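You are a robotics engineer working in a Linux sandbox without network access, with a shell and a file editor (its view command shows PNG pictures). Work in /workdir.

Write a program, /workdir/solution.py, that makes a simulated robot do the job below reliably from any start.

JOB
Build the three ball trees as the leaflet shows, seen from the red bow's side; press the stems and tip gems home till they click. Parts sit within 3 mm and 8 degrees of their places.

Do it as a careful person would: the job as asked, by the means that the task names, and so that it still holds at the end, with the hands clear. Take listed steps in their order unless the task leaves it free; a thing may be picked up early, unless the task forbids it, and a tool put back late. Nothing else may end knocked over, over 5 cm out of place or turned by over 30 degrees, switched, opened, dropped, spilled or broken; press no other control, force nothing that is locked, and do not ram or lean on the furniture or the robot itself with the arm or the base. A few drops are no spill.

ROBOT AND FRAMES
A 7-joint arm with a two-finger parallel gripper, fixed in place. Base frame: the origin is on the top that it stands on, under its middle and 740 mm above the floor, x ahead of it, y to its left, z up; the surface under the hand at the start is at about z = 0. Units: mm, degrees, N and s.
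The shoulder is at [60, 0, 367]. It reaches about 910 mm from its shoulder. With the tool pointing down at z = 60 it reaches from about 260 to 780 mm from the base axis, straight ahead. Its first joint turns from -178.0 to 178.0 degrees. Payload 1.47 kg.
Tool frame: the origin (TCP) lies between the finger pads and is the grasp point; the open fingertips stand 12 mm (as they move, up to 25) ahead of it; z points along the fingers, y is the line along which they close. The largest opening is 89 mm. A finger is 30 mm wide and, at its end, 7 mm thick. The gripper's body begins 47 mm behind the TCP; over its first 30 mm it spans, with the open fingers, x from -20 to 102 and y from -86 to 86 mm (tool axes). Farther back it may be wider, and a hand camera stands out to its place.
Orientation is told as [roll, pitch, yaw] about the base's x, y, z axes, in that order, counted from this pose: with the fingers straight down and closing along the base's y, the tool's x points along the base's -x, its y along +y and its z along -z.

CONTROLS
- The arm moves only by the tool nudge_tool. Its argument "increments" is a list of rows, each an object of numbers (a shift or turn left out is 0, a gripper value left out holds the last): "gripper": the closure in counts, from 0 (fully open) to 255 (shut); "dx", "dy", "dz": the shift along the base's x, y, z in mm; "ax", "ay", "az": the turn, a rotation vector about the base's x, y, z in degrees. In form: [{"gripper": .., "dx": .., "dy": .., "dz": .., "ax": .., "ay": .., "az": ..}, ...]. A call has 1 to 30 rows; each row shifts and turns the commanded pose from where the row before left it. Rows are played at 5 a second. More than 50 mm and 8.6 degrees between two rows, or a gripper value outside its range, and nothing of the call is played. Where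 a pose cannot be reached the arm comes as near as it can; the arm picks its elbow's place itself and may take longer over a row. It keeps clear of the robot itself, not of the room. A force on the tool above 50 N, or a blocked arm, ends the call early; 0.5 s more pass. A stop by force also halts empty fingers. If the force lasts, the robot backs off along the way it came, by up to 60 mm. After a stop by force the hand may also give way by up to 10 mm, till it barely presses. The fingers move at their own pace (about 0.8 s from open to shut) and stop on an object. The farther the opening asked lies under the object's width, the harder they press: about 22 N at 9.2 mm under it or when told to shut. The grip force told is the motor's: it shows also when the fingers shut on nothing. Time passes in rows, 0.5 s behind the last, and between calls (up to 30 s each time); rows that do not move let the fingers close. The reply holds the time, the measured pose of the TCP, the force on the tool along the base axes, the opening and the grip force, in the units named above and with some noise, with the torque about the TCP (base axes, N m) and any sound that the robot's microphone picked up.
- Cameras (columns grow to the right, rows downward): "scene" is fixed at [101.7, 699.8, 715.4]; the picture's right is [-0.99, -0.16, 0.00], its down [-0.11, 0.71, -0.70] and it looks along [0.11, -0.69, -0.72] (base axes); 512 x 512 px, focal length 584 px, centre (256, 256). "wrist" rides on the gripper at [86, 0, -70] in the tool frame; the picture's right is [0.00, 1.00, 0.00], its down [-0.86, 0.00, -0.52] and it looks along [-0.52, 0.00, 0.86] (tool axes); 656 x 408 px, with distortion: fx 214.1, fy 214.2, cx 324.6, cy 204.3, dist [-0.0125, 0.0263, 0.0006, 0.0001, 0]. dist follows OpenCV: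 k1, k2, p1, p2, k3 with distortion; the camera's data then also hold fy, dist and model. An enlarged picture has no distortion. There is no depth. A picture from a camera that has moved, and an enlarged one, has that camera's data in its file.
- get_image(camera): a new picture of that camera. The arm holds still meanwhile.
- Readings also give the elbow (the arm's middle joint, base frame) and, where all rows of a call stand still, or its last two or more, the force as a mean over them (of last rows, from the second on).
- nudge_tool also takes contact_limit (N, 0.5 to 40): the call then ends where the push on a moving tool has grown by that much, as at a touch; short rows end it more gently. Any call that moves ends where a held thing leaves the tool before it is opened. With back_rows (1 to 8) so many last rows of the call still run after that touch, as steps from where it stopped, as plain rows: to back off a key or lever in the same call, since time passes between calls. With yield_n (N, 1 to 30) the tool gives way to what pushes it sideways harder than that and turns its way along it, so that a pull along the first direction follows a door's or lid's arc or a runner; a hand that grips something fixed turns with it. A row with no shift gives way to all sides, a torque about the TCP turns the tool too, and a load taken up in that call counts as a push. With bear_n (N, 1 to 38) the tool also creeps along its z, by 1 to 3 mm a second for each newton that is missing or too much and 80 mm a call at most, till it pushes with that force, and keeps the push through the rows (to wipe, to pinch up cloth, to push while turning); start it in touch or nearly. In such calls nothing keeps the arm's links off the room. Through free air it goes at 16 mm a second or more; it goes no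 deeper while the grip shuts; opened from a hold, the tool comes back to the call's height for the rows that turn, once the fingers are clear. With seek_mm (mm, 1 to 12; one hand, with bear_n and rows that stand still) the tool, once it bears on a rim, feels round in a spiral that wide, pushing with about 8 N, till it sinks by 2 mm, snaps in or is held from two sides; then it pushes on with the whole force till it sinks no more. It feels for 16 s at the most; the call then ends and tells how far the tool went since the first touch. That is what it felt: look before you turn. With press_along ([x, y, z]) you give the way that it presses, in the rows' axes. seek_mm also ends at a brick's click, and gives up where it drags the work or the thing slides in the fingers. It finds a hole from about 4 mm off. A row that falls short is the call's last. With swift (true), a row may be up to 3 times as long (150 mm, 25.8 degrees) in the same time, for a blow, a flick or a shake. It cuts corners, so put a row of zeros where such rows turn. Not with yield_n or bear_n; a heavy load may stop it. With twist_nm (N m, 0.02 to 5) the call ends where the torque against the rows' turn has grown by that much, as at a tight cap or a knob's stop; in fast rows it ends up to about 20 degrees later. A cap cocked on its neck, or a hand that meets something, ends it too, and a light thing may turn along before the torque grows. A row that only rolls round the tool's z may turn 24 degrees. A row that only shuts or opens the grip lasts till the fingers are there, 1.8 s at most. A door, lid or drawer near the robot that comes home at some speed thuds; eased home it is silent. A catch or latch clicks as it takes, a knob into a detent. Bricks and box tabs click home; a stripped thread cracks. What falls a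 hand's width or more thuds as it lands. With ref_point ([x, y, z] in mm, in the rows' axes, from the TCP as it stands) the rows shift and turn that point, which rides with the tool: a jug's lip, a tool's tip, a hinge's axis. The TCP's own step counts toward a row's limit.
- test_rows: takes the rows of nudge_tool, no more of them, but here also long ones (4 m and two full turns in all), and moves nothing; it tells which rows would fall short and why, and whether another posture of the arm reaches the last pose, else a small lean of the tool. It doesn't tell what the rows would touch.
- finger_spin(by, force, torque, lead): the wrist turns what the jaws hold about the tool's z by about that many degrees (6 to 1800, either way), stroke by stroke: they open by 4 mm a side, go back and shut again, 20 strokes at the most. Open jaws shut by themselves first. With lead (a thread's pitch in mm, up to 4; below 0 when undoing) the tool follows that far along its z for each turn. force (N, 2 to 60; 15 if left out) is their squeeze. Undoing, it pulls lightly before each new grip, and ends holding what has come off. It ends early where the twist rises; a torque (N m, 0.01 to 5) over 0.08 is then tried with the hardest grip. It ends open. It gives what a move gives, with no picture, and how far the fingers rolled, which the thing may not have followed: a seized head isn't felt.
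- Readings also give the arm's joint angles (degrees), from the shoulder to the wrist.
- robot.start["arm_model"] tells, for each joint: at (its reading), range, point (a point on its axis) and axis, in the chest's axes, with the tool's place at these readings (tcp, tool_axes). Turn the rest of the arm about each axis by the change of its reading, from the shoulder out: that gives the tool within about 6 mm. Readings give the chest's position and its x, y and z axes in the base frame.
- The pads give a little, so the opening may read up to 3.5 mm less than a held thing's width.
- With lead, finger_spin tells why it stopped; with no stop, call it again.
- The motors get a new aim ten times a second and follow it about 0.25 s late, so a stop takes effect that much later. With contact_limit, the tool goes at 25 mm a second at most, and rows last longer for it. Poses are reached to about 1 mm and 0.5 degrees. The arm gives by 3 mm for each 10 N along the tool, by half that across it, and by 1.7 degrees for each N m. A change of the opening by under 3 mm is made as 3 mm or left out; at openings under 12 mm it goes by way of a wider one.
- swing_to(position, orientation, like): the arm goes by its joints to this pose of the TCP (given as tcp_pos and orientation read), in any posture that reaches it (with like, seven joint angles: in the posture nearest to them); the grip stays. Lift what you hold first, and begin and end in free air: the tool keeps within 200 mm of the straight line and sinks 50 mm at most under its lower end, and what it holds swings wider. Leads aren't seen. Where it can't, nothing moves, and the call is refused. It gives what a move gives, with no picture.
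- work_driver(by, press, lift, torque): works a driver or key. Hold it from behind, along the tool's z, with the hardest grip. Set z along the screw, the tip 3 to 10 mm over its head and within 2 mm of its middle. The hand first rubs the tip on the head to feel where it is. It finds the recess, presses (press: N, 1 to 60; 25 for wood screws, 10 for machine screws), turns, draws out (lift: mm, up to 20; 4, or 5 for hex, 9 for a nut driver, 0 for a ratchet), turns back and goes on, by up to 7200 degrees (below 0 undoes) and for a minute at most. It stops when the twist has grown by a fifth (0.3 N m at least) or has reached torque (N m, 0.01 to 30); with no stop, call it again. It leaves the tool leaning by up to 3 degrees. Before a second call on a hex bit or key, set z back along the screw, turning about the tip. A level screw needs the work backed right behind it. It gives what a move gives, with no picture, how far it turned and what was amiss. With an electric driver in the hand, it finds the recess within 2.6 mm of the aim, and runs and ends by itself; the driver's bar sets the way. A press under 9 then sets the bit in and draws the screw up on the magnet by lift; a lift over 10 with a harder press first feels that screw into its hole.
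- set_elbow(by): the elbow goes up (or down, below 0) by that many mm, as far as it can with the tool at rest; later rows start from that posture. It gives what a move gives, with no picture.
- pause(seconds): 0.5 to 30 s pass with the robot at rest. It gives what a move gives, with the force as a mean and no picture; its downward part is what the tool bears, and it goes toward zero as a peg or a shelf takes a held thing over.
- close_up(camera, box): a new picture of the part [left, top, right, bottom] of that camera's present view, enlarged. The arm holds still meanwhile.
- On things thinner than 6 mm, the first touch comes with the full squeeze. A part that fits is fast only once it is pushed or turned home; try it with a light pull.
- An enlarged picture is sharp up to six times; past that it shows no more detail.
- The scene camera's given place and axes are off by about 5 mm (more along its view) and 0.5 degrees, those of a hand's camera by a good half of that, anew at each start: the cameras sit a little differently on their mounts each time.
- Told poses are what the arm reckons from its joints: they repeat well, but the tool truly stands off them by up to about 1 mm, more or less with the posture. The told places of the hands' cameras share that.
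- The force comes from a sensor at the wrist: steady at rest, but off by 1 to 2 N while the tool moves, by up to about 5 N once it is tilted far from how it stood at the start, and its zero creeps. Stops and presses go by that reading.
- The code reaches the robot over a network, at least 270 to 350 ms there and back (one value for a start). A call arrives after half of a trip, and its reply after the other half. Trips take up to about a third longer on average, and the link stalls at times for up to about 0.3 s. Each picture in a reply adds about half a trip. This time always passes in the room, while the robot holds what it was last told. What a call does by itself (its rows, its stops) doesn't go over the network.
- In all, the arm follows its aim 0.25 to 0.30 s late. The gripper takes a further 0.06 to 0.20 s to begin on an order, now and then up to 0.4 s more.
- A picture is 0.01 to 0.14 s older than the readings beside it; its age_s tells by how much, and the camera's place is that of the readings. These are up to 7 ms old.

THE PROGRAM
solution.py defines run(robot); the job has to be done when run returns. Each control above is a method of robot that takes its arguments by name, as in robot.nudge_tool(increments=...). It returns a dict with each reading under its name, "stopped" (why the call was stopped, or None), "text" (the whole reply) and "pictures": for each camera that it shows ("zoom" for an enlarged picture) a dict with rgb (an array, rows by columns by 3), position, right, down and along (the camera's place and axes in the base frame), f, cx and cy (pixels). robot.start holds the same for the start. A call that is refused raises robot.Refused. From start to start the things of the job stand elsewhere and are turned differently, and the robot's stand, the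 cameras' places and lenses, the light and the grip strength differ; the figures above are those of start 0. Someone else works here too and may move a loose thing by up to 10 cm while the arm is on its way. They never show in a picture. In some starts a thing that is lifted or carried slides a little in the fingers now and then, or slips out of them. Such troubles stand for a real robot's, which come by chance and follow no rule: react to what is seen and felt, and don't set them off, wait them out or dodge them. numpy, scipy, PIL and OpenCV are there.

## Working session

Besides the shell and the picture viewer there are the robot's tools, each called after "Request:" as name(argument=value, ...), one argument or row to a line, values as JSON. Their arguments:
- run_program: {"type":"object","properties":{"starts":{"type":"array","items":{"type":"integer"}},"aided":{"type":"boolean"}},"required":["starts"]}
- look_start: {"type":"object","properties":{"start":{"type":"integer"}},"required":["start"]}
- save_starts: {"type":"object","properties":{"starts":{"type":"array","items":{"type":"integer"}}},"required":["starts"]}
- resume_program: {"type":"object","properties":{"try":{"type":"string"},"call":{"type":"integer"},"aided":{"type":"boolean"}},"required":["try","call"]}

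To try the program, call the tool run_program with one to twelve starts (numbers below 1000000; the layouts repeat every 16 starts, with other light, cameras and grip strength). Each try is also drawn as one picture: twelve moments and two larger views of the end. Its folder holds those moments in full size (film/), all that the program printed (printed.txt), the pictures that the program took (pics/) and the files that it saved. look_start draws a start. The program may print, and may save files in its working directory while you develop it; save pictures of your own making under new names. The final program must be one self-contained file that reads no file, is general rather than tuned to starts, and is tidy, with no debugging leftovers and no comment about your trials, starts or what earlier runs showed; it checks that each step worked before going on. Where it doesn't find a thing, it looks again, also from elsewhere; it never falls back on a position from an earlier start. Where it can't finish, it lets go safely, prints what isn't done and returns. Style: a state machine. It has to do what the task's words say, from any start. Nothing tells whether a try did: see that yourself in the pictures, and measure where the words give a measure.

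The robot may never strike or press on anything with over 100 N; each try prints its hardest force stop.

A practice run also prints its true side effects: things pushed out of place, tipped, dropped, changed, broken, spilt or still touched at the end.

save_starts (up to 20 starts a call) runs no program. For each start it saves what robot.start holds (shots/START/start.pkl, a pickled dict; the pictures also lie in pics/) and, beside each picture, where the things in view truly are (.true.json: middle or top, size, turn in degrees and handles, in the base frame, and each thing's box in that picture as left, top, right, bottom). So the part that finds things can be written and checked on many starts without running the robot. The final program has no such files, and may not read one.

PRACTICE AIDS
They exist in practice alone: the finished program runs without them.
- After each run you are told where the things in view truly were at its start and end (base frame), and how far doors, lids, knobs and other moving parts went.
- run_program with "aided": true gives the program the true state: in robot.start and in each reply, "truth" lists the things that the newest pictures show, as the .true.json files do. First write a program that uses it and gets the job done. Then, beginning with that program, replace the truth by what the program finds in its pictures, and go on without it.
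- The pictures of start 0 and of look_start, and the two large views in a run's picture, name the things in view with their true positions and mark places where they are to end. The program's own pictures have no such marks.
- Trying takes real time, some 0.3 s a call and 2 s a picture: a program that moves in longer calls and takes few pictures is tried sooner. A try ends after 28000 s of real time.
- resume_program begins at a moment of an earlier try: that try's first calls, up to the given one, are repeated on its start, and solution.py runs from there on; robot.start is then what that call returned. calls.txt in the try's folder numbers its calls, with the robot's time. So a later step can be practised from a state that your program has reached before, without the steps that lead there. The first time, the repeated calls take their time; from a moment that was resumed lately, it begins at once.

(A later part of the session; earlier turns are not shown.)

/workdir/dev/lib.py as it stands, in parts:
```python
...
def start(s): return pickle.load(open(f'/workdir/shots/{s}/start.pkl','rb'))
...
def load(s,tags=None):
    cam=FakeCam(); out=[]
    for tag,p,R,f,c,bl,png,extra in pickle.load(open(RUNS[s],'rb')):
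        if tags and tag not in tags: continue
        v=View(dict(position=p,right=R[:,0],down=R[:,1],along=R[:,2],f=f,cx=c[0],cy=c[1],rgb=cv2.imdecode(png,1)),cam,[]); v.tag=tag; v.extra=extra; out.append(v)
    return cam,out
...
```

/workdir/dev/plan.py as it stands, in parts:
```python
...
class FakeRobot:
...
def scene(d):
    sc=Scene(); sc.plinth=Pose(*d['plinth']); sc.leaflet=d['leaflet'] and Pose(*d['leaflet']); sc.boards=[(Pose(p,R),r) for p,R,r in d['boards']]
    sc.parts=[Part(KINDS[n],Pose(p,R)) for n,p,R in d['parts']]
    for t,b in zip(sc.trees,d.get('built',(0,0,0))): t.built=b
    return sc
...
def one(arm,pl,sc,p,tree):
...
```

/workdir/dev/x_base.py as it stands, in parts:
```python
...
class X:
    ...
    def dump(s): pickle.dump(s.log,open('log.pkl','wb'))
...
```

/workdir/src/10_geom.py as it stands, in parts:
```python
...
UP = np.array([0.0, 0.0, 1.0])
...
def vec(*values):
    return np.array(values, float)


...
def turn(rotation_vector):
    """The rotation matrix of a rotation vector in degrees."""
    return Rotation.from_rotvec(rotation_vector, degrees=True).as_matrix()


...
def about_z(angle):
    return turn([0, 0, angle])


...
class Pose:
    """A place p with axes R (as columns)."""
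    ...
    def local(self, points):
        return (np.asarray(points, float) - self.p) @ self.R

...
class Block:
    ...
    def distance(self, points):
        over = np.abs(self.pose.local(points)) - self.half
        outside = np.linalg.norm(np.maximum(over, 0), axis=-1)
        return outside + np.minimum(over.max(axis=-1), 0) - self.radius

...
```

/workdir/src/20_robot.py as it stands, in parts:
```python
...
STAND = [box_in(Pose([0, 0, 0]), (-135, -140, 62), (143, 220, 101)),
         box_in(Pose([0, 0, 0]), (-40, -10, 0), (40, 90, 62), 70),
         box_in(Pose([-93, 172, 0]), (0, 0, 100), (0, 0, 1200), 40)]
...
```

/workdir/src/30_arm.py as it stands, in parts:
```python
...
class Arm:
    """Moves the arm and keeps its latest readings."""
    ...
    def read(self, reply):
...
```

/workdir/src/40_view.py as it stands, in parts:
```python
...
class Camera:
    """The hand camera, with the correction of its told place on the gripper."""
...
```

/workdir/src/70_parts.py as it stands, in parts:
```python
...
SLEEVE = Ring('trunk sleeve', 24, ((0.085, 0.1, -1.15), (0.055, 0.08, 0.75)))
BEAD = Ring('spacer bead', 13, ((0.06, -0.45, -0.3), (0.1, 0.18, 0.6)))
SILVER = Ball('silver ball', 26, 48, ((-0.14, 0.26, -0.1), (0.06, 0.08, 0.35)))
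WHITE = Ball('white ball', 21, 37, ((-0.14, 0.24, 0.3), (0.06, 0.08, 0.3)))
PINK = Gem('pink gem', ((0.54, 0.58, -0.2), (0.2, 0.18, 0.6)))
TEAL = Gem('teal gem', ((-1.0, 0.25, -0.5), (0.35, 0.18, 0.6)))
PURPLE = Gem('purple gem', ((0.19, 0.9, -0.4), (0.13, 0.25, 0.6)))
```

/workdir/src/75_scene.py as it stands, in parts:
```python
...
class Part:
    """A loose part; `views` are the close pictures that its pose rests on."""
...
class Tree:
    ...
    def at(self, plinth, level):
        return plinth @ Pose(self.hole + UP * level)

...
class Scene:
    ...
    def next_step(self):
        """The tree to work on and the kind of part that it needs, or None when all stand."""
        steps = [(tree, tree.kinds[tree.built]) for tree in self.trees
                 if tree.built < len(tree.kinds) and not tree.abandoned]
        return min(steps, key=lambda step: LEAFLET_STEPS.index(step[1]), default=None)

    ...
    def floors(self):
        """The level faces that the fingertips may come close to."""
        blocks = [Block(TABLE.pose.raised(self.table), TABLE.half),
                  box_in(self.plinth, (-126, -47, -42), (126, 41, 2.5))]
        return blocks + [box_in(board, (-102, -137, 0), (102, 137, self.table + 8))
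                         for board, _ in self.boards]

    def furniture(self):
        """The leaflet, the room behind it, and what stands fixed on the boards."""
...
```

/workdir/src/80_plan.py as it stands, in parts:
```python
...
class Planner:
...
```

Request:
run_program(
  starts=[51,59,44],
)

```text
start 51: the program ran to its end; ended at 474 s after 280 calls; force stops 0; side effects: none; picture: runs/024_start51/film.png
truly, at the start (base frame, mm): tree plinth middle [323.0, 31.0, 23.0], turned 54.0 degrees; trunk sleeve middle [117.0, 493.0, 12.0], turned 87.0 degrees; drilled white ball middle [337.0, -286.0, 27.0], turned 78.0 degrees; trunk sleeve middle [279.0, 460.0, 20.0], turned -154.0 degrees; drilled silver ball middle [252.0, -176.0, 32.0], turned -67.0 degrees; spacer bead middle [458.0, -306.0, 15.0], turned -178.0 degrees; drilled white ball middle [234.0, -314.0, 27.0], turned 171.0 degrees; trunk sleeve middle [433.0, 491.0, 20.0], turned 163.0 degrees; drilled silver ball middle [395.0, -184.0, 32.0], turned 177.0 degrees; spacer bead middle [376.0, -365.0, 11.0], turned 63.0 degrees; short stem middle [233.0, 385.0, 53.0], turned -90.0 degrees; tip gem middle [186.0, 407.0, 21.0], turned -100.0 degrees; tall stem middle [318.0, 385.0, 84.0], turned -90.0 degrees; tip gem middle [325.0, 465.0, 21.0], turned 21.0 degrees; medium stem middle [403.0, 385.0, 65.0], turned -90.0 degrees; tip gem middle [381.0, 528.0, 21.0], turned 54.0 degrees
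truly, at the end (base frame, mm): tree plinth middle [323.0, 31.0, 23.0], turned 54.0 degrees; trunk sleeve middle [117.0, 493.0, 12.0], turned 87.0 degrees; drilled white ball middle [337.0, -286.0, 27.0], turned 78.0 degrees; trunk sleeve middle [279.0, 460.0, 20.0], turned -154.0 degrees; drilled silver ball middle [252.0, -176.0, 32.0], turned -67.0 degrees; spacer bead middle [458.0, -306.0, 15.0], turned -178.0 degrees; drilled white ball middle [234.0, -314.0, 27.0], turned 171.0 degrees; trunk sleeve middle [433.0, 491.0, 20.0], turned 163.0 degrees; drilled silver ball middle [395.0, -184.0, 32.0], turned 177.0 degrees; spacer bead middle [376.0, -365.0, 11.0], turned 63.0 degrees; short stem middle [273.0, -34.0, 67.0], turned -160.0 degrees; tip gem middle [273.0, -34.0, 117.0], turned 91.0 degrees; tall stem middle [320.0, 32.0, 98.0], turned -144.0 degrees; tip gem middle [320.0, 32.0, 179.0], turned 17.0 degrees; medium stem middle [368.0, 99.0, 79.0], turned -126.0 degrees; tip gem middle [368.0, 99.0, 142.0], turned 0.0 degrees
13 lines [2, 2, 2] real 243 cpu 29 MB 267

start 59: the program ran to its end; ended at 541 s after 295 calls; force stops 0; side effects: none; picture: runs/024_start59/film.png
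truly, at the start (base frame, mm): tree plinth middle [331.0, -99.0, 23.0], turned 10.0 degrees; trunk sleeve middle [557.0, 269.0, 20.0], turned 109.0 degrees; drilled white ball middle [183.0, -278.0, 27.0], turned -129.0 degrees; trunk sleeve middle [646.0, 312.0, 20.0], turned 15.0 degrees; drilled silver ball middle [117.0, -224.0, 32.0], turned -129.0 degrees; spacer bead middle [205.0, -351.0, 15.0], turned 54.0 degrees; trunk sleeve middle [678.0, 175.0, 20.0], turned 65.0 degrees; drilled silver ball middle [115.0, -375.0, 32.0], turned -148.0 degrees; spacer bead middle [249.0, -298.0, 15.0], turned -171.0 degrees; short stem middle [543.0, 213.0, 53.0], turned -135.0 degrees; tip gem middle [508.0, 360.0, 13.0], turned 35.0 degrees; tall stem middle [603.0, 153.0, 84.0], turned -135.0 degrees; tip gem middle [686.0, 287.0, 21.0], turned 139.0 degrees; medium stem middle [663.0, 93.0, 65.0], turned -135.0 degrees; tip gem middle [466.0, 178.0, 11.0], turned 123.0 degrees
truly, at the end (base frame, mm): tree plinth middle [331.0, -99.0, 23.0], turned 10.0 degrees; trunk sleeve middle [557.0, 269.0, 20.0], turned 109.0 degrees; drilled white ball middle [183.0, -278.0, 27.0], turned -129.0 degrees; trunk sleeve middle [646.0, 312.0, 20.0], turned 15.0 degrees; drilled silver ball middle [117.0, -224.0, 32.0], turned -129.0 degrees; spacer bead middle [205.0, -351.0, 15.0], turned 54.0 degrees; drilled white ball middle [25.0, -298.0, 27.0], turned -147.0 degrees; trunk sleeve middle [678.0, 174.0, 20.0], turned 65.0 degrees; drilled silver ball middle [115.0, -375.0, 32.0], turned -148.0 degrees; spacer bead middle [249.0, -298.0, 15.0], turned -171.0 degrees; short stem middle [250.0, -110.0, 67.0], turned 161.0 degrees; tip gem middle [250.0, -110.0, 117.0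], turned -48.0 degrees; tall stem middle [330.0, -96.0, 98.0], turned -175.0 degrees; tip gem middle [330.0, -96.0, 179.0], turned 98.0 degrees; medium stem middle [411.0, -83.0, 79.0], turned -146.0 degrees; tip gem middle [411.0, -83.0, 142.0], turned 127.0 degrees
18 lines [2, 2, 2] real 269 cpu 28 MB 275

start 44: the program ran to its end; ended at 459 s after 272 calls; force stops 0; side effects: none; picture: runs/024_start44/film.png
truly, at the start (base frame, mm): tree plinth middle [314.0, 77.0, 23.0], turned -50.0 degrees; trunk sleeve middle [101.0, 411.0, 12.0], turned -6.0 degrees; drilled white ball middle [313.0, -236.0, 27.0], turned 71.0 degrees; trunk sleeve middle [269.0, 387.0, 20.0], turned 72.0 degrees; drilled silver ball middle [208.0, -243.0, 32.0], turned 0.0 degrees; spacer bead middle [383.0, -306.0, 15.0], turned 112.0 degrees; trunk sleeve middle [263.0, 446.0, 20.0], turned -178.0 degrees; drilled silver ball middle [320.0, -377.0, 32.0], turned -147.0 degrees; spacer bead middle [396.0, -385.0, 15.0], turned 26.0 degrees; short stem middle [233.0, 335.0, 53.0], turned -90.0 degrees; tip gem middle [169.0, 340.0, 13.0], turned 55.0 degrees; tall stem middle [318.0, 335.0, 84.0], turned -90.0 degrees; tip gem middle [375.0, 400.0, 21.0], turned -125.0 degrees; medium stem middle [403.0, 335.0, 65.0], turned -90.0 degrees; tip gem middle [403.0, 458.0, 21.0], turned -90.0 degrees; stem board middle [318.0, 390.0, 18.0], turned -90.0 degrees
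truly, at the end (base frame, mm): tree plinth middle [315.0, 77.0, 23.0], turned -50.0 degrees; trunk sleeve middle [101.0, 411.0, 12.0], turned -6.0 degrees; drilled white ball middle [313.0, -236.0, 27.0], turned 71.0 degrees; trunk sleeve middle [269.0, 387.0, 20.0], turned 72.0 degrees; drilled silver ball middle [208.0, -243.0, 32.0], turned 0.0 degrees; spacer bead middle [383.0, -306.0, 15.0], turned 112.0 degrees; trunk sleeve middle [263.0, 446.0, 20.0], turned -178.0 degrees; drilled silver ball middle [320.0, -377.0, 32.0], turned -147.0 degrees; spacer bead middle [396.0, -385.0, 15.0], turned 26.0 degrees; short stem middle [264.0, 142.0, 67.0], turned -114.0 degrees; tip gem middle [264.0, 142.0, 117.0], turned 86.0 degrees; tall stem middle [317.0, 79.0, 98.0], turned -130.0 degrees; tip gem middle [317.0, 79.0, 179.0], turned -147.0 degrees; medium stem middle [370.0, 17.0, 79.0], turned -123.0 degrees; tip gem middle [370.0, 17.0, 142.0], turned -123.0 degrees; leaflet middle [561.0, 25.0, 133.0], turned -96.0 degrees
12 lines [2, 2, 2] real 240 cpu 26 MB 267
```

```bash
cd /workdir; for f in runs/024_*/full.txt; do grep -v '^ \|^---\|done$' $f | cut -c1-60 | tr '\n' ';'; echo; done
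```

```text
LEAN short stem 20;> press 24;LEAN medium stem -20;> press 30;LEAN tall stem 10;> press 36;LEAN pink gem 10;> press 44;LEAN purple gem -10;> press 52;LEAN teal gem 20;> press 60;
LEAN short stem 20;> press 24;LEAN medium stem 10;> press 30;> press 31;LEAN tall stem -10;> press 37;LEAN pink gem 10;> press 45;LEAN purple gem -20;> press 53;LEAN teal gem -10;> press 61;
LEAN short stem 20;> press 24;LEAN medium stem 10;> press 30;LEAN tall stem -10;> press 36;LEAN pink gem -10;> press 44;HEARD thud;STOP the held thing left the tool; the commanded pose is now;carry: a swing was stopped: the held thing left the tool; th;> recover 48;> lose 48;> search 48;LEAN purple gem -10;> press 58;LEAN teal gem 10;> press 66;
```

```bash
cd /workdir && grep -v '^    [\[l]' runs/022_start1615/full.txt | head -24 | cut -c1-200; echo ...; grep -v '^    [l]' runs/022_start1615/full.txt | grep -B12 -A9 'set_aside 99\|search 120' | cut -c1-170;  for s in 1600 1606; do grep -v '^    [l\[]' runs/022_start$s/full.txt | grep -B7 -A5 'set_aside' | cut -c1-170; done
```

```text
  plinth [379.28 -80.72  43.23] -104.4 [ 0.49 -0.48  6.28]
  stock trunk sleeve [array([606., 212.,  15.]), array([534., 260.,  15.]), array([507., 137.,  15.])]
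  stock silver ball [array([ 116., -214.,   35.]), array([  93., -408.,   35.])]
  stock spacer bead [array([ 285., -322.,   15.]), array([  57., -274.,   15.]), array([ 153., -712.,   15.])]
  stock white ball [array([ 222., -275.,   30.])]
  stock pink gem [array([534., 350.,  15.])]
  stock purple gem [array([630., 260.,  15.])]
  stock teal gem [array([711., 245.,  15.])]
--- short stem left 60
> search 19
  stock short stem []
--- short stem left 140
  plan (0.1, array([ 0.  ,  0.  , 25.99]), 0, 'slant', 1, 28)
  fit pick [-0.11  1.67  0.01] 0.79
  way True (0.1, 0.0)
  hold [ 0.46 -0.27  0.03] [-0.19  0.99  0.  ] 0.44 12.0
  fit hover [-0.32 -0.64  0.  ] 0.81
  hold [-0.12 -0.8   0.08] [-0.36  0.15  0.01] 0.79 12.0
  sight True [-82.42  -0.07   0.  ]
  fit bears [-0.45 -0.22 -0.32] 0.62
--- medium stem right 257
  plan (0.1, array([ 0.  ,  0.  , 37.99]), 0, 'slant', 1, 28)
  fit pick [-0.14  0.79  0.01] 0.75
  way True (0.1, 0.0)
...
  sight True [80.92 -0.08  0.  ]
    [95 check]
  fit bears [-0.29 -0.16  0.07] 0.59
--- spacer bead middle 748
    [96 inspect]
    [97 inspect]
  located [ 284.7  -322.66   13.77] 38.0 0.82 0.32
  plan None
  plan None
  plan (2.2, array([ 4.  , -0.  , 22.77]), -13, 'slant', 0, 40)
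    [98 pick]
  fit pick [1.01 0.41 0.01] 0.92
> set_aside 99
  way True (0.0, 0.0)
--- spacer bead middle 794
    [99 inspect]
    [100 inspect]
  located [ 112.56 -403.59   21.59] 89.0 0.78 0.29
  plan (1.8, array([ 0. ,  0. , 20.3]), 90, 'slant', 1, 40)
    [101 pick]
  fit pick [0.76 0.06 0.01] 0.89
  way True (1.0, 6.0)
--
  way True (0.1, 0.0)
    [116 hover]
  hold [-0.19 -0.58 -0.65] [ 0.06  0.7  -0.  ] 0.73 41.2
    [117 hover]
  fit hover [-0.27 -0.19  0.  ] 0.77
    [118 aim]
  hold [-0.08 -0.45  0.49] [ 0.11  0.34 -0.  ] 0.78 41.2
  fit sight [-0.24  0.08  0.  ] 0.51
  sight True [-82.57  -0.39   0.  ]
    [119 check]
  fit bears [-0.12 -0.65  0.1 ] 0.85
--- white ball middle 977
> search 120
    [120 search]
    [121 search]
    [122 search]
    [123 search]
    [124 search]
    [125 search]
    [126 search]
    [127 search]
    [128 search]
  fit bears [ 0.72  0.05 -0.01] 0.8
--- trunk sleeve right 483
  located [179.38 156.92  13.13] 90.0 0.84 0.4
  plan None
  plan None
  plan (2.3, array([ 4. ,  0. , 17.8]), -20, 'slant', 20, 40)
  fit pick [0.34 0.02 0.01] 0.76
> set_aside 51
  way True (0.0, 0.0)
--- trunk sleeve right 531
  located [375.12 322.01  21.46] 90.0 0.81 0.38
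  plan (2.3, array([-0. , -0. , 14.8]), 90, 'slant', 0, 40)
  fit pick [ 0.04 -0.02  0.03] 0.81
  sight True [82.    0.09  0.  ]
  fit bears [0.68 0.21 1.13] 0.71
--- teal gem middle 1018
  located [299.93 675.18  12.78] 128.0 0.82 0.16
  plan None
  plan (9.0, array([ 2.3 ,  0.  , 22.73]), 130, 'slant', 15, 40)
  fit pick [0.61 0.39 0.  ] 0.83
> set_aside 126
  way True (5.5, 0.0)
--- teal gem middle 1092
  located [ 362.9  -239.46   22.19] 90.0 0.8 0.26
  plan (2.5, array([ 2.95,  0.  , 18.28]), 80, 'slant', 12, 40)
  fit pick [ 0.65  0.17 -0.  ] 0.81
```

```bash
cd /workdir/dev && timeout 300 python - <<'E'
from plan import *
D=pickle.load(open('scenes.pkl','rb')); rows=[]
for s,d in D.items():
    sc=scene(d); F=sc.furniture(); pl=sc.floors()[1]
    for p in sc.parts:
        if isinstance(p.kind,Stem): continue
        k=p.kind; b=[b for b,r in sc.boards if r!=(isinstance(k,Ball) or k is BEAD)][0]
        g=min(x.distance(p.pose.p) for x in F if x.radius==0)-k.radius
        o=min(np.linalg.norm((q.pose.p-p.pose.p)[:2])-q.kind.radius-k.radius for q in sc.parts if q is not p)
        rows.append((type(k).__name__,g,pl.distance(p.pose.p)-k.radius,STAND[0].distance(vec(*p.pose.p[:2],80))-k.radius,o,*b.local(p.pose.p)[:2],np.linalg.norm(p.pose.p[:2]-(60,0))))
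for n in ('Ring','Ball','Gem'):
    A=np.array([r[1:] for r in rows if r[0]==n]); print(n,len(A))
    for i,t in enumerate('furniture plinth plate others bx by radius'.split()): print('  ',t,np.sort(A[:,i])[:5].round(),np.sort(A[:,i])[-3:].round())
E
```

```text
Ring 72
   furniture [-27. -21. -19.   0.   0.] [175. 195. 227.]
   plinth [35. 73. 75. 78. 94.] [598. 600. 717.]
   plate [  0.  25.  57. 124. 152.] [585. 590. 605.]
   others [21. 21. 22. 23. 24.] [269. 275. 347.]
   bx [-440. -131. -122. -115. -106.] [268. 296. 332.]
   by [-267. -256. -243. -231. -217.] [305. 315. 327.]
   radius [198. 221. 244. 276. 300.] [752. 763. 829.]
Ball 51
   furniture [-0. -0. -0.  3. 21.] [237. 246. 307.]
   plinth [ 5. 12. 60. 75. 80.] [433. 463. 465.]
   plate [33. 48. 50. 57. 69.] [363. 387. 443.]
   others [27. 27. 31. 32. 33.] [144. 151. 160.]
   bx [-247. -165. -155. -135.  -95.] [211. 243. 252.]
   by [-200. -131. -130. -116. -110.] [107. 107. 107.]
   radius [143. 201. 201. 205. 224.] [548. 571. 621.]
Gem 40
   furniture [ 6.  7.  8. 10. 11.] [152. 155. 181.]
   plinth [ 74.  91. 108. 109. 151.] [387. 401. 622.]
   plate [137. 180. 180. 185. 189.] [535. 558. 586.]
   others [20. 22. 23. 24. 25.] [118. 124. 191.]
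   bx [-299. -138. -116.  -99.  -88.] [126. 129. 133.]
   by [-273. -250. -226. -211. -192.] [105. 110. 295.]
   radius [382. 390. 420. 426. 431.] [700. 716. 809.]
```

```bash
cd /workdir/dev && cat > lay_mc.py <<'E'
from plan import *
rng=np.random.default_rng(int(sys.argv[1])); D=pickle.load(open('scenes.pkl','rb'))
def make(s):
    sc=scene(D[s]); old=sc.plinth
    for _ in range(200):
        sc.plinth=Pose(old.p+np.r_[rng.uniform(-25,25,2),0],about_z(rng.uniform(0,360))); pts=sc.plinth.at([(x,y,-20) for x in(-125,0,125) for y in(-43,43)])
        if min(b.distance(pts*(1,1,0)+UP*z).min() for b,z in [(b,20) for b in sc.furniture()]+[(b,4) for b in sc.floors()[2:]]+[(STAND[0],80)])>20: break
    else: sc.plinth=old
    sc.parts=[p for p in sc.parts if isinstance(p.kind,Stem)]
    for k in (SILVER,SILVER,WHITE,WHITE,BEAD,BEAD,SLEEVE,SLEEVE,SLEEVE,PINK,TEAL,PURPLE):
        b=[b for b,r in sc.boards if r!=(isinstance(k,Ball) or k is BEAD)][0]
        if isinstance(k,Ball): tilt=rng.choice([0,rng.uniform(25,90)]); h=k.radius if tilt else k.height/2
        elif isinstance(k,Gem): tilt,h=((0,13),(90,11.9),(128,11.3))[rng.choice(3,p=(.6,.2,.2))]
        else: tilt,h=((0,k.height/2),(90,12))[rng.choice(2,p=(.65,.35))]
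        while 1:
            l=rng.uniform(-1,1,2)*((90,110) if rng.random()<.6 else (240,250)); p=b.at((*l,0))
            e=np.abs(l)-(100,135)
            if -6<e.max()<k.radius+3 or l[1]>120 and abs(l[0])<120: continue
            p[2]=sc.table+h+8*(e.max()<0)
            if min(x.distance(p) for x in sc.furniture()+[sc.floors()[1]])>k.radius+6 and STAND[0].distance(vec(*p[:2],80))>k.radius+30 and np.linalg.norm(p[:2]-(60,0))<720 and sc.leaflet.local(p)[1]<60 \
               and all(np.linalg.norm((q.pose.p-p)[:2])>q.kind.radius+k.radius+20 for q in sc.parts) and all(o is b or (np.abs(o.local(p)[:2])-(100,135)).max()>k.radius+3 for o,_ in sc.boards): break
        sc.parts.append(Part(k,Pose(p,about_z(rng.uniform(0,360))@turn([0,tilt,0]))))
    return sc
for n in range(int(sys.argv[2])):
    s=int(rng.choice(sorted(D))); sc=make(s); arm=Arm(FakeRobot(start(s))); pl=Planner(arm,Camera(arm),sc); t0=time.time(); out=[]
    while sc.next_step():
        tree,kind=sc.next_step(); parts=[p for p in sc.parts if p.kind is kind]
        if parts:
            P=lambda x:(x.p,x.R); snap=dict(s=s,plinth=P(sc.plinth),leaflet=P(sc.leaflet),boards=[(x.p,x.R,r) for x,r in sc.boards],parts=[(p.kind.name,p.pose.p,p.pose.R) for p in sc.parts],built=[t.built for t in sc.trees],q=arm.q)
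            r=one(arm,pl,sc,parts[0],tree); out.append(r)
            if any(w in r for w in('NONE','LOOP','NOWAY','NOROUTE')): pickle.dump(snap,open(f'/tmp/bad_{sys.argv[1]}_{n}_{len(out)}.pkl','wb'))
        tree.built+=1
    print(n,s,round(time.time()-t0),'aside',sum('ASIDE' in o for o in out),[(i+1,o) for i,o in enumerate(out) if any(w in o for w in('NONE','LOOP','NOWAY','NOROUTE'))],flush=True)
E
for k in 1 2; do (OMP_NUM_THREADS=1 timeout 3000 python lay_mc.py $k 24 > /tmp/lay$k.txt 2>&1 &); done; cd ..; awk 'length>100{print FILENAME":"FNR": "$0}' src/*.py; python - <<'E'
import ast,re,glob
s=''.join(open(f).read() for f in sorted(glob.glob('/workdir/src/*.py'))); t=ast.parse(s)
names=set()
for n in ast.walk(t):
    if isinstance(n,(ast.FunctionDef,ast.ClassDef)): names.add(n.name)
    if isinstance(n,ast.Name) and isinstance(n.ctx,ast.Store): names.add(n.id)
    if isinstance(n,ast.Attribute) and isinstance(n.ctx,ast.Store): names.add(n.attr)
    if isinstance(n,ast.arg): names.add(n.arg)
    if isinstance(n,ast.alias): names.add(n.name)
used={n.id for n in ast.walk(t) if isinstance(n,ast.Name) and isinstance(n.ctx,ast.Load)}|{n.attr for n in ast.walk(t) if isinstance(n,ast.Attribute) and isinstance(n.ctx,ast.Load)}
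print(sorted(names-used))
for f in ast.walk(t):
    if isinstance(f,ast.FunctionDef):
        st={n.id for n in ast.walk(f) if isinstance(n,ast.Name) and isinstance(n.ctx,ast.Store)}|{a.arg for a in f.args.args}
        ld={n.id for n in ast.walk(f) if isinstance(n,ast.Name) and isinstance(n.ctx,ast.Load)}
        if st-ld-{'_','self'}: print(f.name,st-ld-{'_','self'})
E
```

```text
src/50_shapes.py:92:     corners = [(low[0], low[1], z), (high[0], low[1], z), (high[0], high[1], z), (low[0], high[1], z)]
src/50_shapes.py:124:     return Edges([row for a, b in ((left, right), (left, left + up * 150), (right, right + up * 150))
src/50_shapes.py:128: PLINTH = Edges(box_edges((-124.7, -39.6), (124.7, 39.6), 2.5) + box_edges((-119.5, -34.5), (119.5, 34.5), 2))
src/50_shapes.py:170:     before, here, after, worth = (a[np.arange(len(best)), best] for a in (before, here, after, worth))
src/50_shapes.py:242:         light = np.exp(sample(view.image.log, view.project(hole.at(rays[:, None] * radii[:, None]))))
src/60_survey.py:41:         """For each picture: the plane's cells that it shows, their colours, and its weight there."""
src/70_parts.py:120:         ranked = sorted(((self.support(pose, views), k) for k, pose in enumerate(poses)), reverse=True)
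src/70_parts.py:127:     """For each way of turning a shape near a point: how well it fits at best, and at which pixel."""
src/70_parts.py:148:     shifts = np.array([(x, y, 0) for x in range(-8, 9, 2) for y in range(-8, 9, 2) if x * x + y * y < 70])
src/70_parts.py:199:             darker = np.percentile(light[:, 24:], 25, axis=1) - np.percentile(light[:, :24], 75, axis=1)
src/75_scene.py:74:         shape = kind.shape if self.built > 1 else kind.shape.between(self.top - 40 - self.level(0), self.top)
src/75_scene.py:174:             score = cv2.filter2D(chart.share(z, kind.colour), -1, blob_pattern(kind.radius, chart.step))
src/80_plan.py:57:                 range(0, 360, 30), (-10, 10, 30), ((0, -0.2), (0, -0.6), (-0.5, -0.25), (0.5, -0.25))):
src/90_job.py:84:                 views.append(self.camera.take(vec(200, 14), vec(545, 229)).behind(self.load_blocks()))
['PALM', '_', '__matmul__', 'numpy']
confirm {'views'}
shows {'near', 'wood', 'view'}
guesses {'wood'}
```

```bash
cd /workdir; ls src dev; pgrep -af lay_mc; tail -n 30 /tmp/lay1.txt /tmp/lay2.txt; ls /tmp/bad_* 2>/dev/null
```

```text
dev:
a.png
b.png
base0.py
boards.pkl
build.sh
collect.py
dims.py
e1.py
ed.py
exp_base.py
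gem_mc.py
gem_why.py
hold_eval.py
hold_eval2.py
holds.py
inj.py
inj_gem.py
inj_lib.py
inj_press.py
lay_mc.py
lib.py
loc.pkl
loc.py
mem.py
mont.py
p1.txt
plan.py
scene0.png
scene1.png
scene2.png
scene3.png
scenes.pkl
scenes.py
show.py
src_v1
t.py
tab.py
tap.py
x1.py
x_base.py

src:
00_head.py
10_geom.py
20_robot.py
30_arm.py
40_view.py
50_shapes.py
60_survey.py
70_parts.py
75_scene.py
80_plan.py
90_job.py
16697 timeout 3000 python lay_mc.py 1 24
16699 timeout 3000 python lay_mc.py 2 24
==> /tmp/lay1.txt <==

==> /tmp/lay2.txt <==
```

```bash
cd /workdir; wc -l src/*; cat dev/build.sh; cat dev/lay_mc.py
```

```text
    15 src/00_head.py
   145 src/10_geom.py
   145 src/20_robot.py
   188 src/30_arm.py
   115 src/40_view.py
   278 src/50_shapes.py
   177 src/60_survey.py
   258 src/70_parts.py
   225 src/75_scene.py
   265 src/80_plan.py
   498 src/90_job.py
  2309 total
#!/bin/bash
cd /workdir; if [ "$1" = final ]; then cat src/*.py > solution.py; else cat src/*.py dev/tap.py $1 > solution.py; fi; python3 -m py_compile solution.py; python3 -m pyflakes solution.py 2>/dev/null; true
from plan import *
rng=np.random.default_rng(int(sys.argv[1])); D=pickle.load(open('scenes.pkl','rb'))
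def make(s):
    sc=scene(D[s]); old=sc.plinth
    for _ in range(200):
        sc.plinth=Pose(old.p+np.r_[rng.uniform(-25,25,2),0],about_z(rng.uniform(0,360))); pts=sc.plinth.at([(x,y,-20) for x in(-125,0,125) for y in(-43,43)])
        if min(b.distance(pts*(1,1,0)+UP*z).min() for b,z in [(b,20) for b in sc.furniture()]+[(b,4) for b in sc.floors()[2:]]+[(STAND[0],80)])>20: break
    else: sc.plinth=old
    sc.parts=[p for p in sc.parts if isinstance(p.kind,Stem)]
    for k in (SILVER,SILVER,WHITE,WHITE,BEAD,BEAD,SLEEVE,SLEEVE,SLEEVE,PINK,TEAL,PURPLE):
        b=[b for b,r in sc.boards if r!=(isinstance(k,Ball) or k is BEAD)][0]
        if isinstance(k,Ball): tilt=rng.choice([0,rng.uniform(25,90)]); h=k.radius if tilt else k.height/2
        elif isinstance(k,Gem): tilt,h=((0,13),(90,11.9),(128,11.3))[rng.choice(3,p=(.6,.2,.2))]
        else: tilt,h=((0,k.height/2),(90,12))[rng.choice(2,p=(.65,.35))]
        while 1:
            l=rng.uniform(-1,1,2)*((90,110) if rng.random()<.6 else (240,250)); p=b.at((*l,0))
            e=np.abs(l)-(100,135)
            if -6<e.max()<k.radius+3 or l[1]>120 and abs(l[0])<120: continue
            p[2]=sc.table+h+8*(e.max()<0)
            if min(x.distance(p) for x in sc.furniture()+[sc.floors()[1]])>k.radius+6 and STAND[0].distance(vec(*p[:2],80))>k.radius+30 and np.linalg.norm(p[:2]-(60,0))<720 and sc.leaflet.local(p)[1]<60 \
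               and all(np.linalg.norm((q.pose.p-p)[:2])>q.kind.radius+k.radius+20 for q in sc.parts) and all(o is b or (np.abs(o.local(p)[:2])-(100,135)).max()>k.radius+3 for o,_ in sc.boards): break
        sc.parts.append(Part(k,Pose(p,about_z(rng.uniform(0,360))@turn([0,tilt,0]))))
    return sc
for n in range(int(sys.argv[2])):
    s=int(rng.choice(sorted(D))); sc=make(s); arm=Arm(FakeRobot(start(s))); pl=Planner(arm,Camera(arm),sc); t0=time.time(); out=[]
    while sc.next_step():
        tree,kind=sc.next_step(); parts=[p for p in sc.parts if p.kind is kind]
        if parts:
            P=lambda x:(x.p,x.R); snap=dict(s=s,plinth=P(sc.plinth),leaflet=P(sc.leaflet),boards=[(x.p,x.R,r) for x,r in sc.boards],parts=[(p.kind.name,p.pose.p,p.pose.R) for p in sc.parts],built=[t.built for t in sc.trees],q=arm.q)
            r=one(arm,pl,sc,parts[0],tree); out.append(r)
            if any(w in r for w in('NONE','LOOP','NOWAY','NOROUTE')): pickle.dump(snap,open(f'/tmp/bad_{sys.argv[1]}_{n}_{len(out)}.pkl','wb'))
        tree.built+=1
    print(n,s,round(time.time()-t0),'aside',sum('ASIDE' in o for o in out),[(i+1,o) for i,o in enumerate(out) if any(w in o for w in('NONE','LOOP','NOWAY','NOROUTE'))],flush=True)
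```

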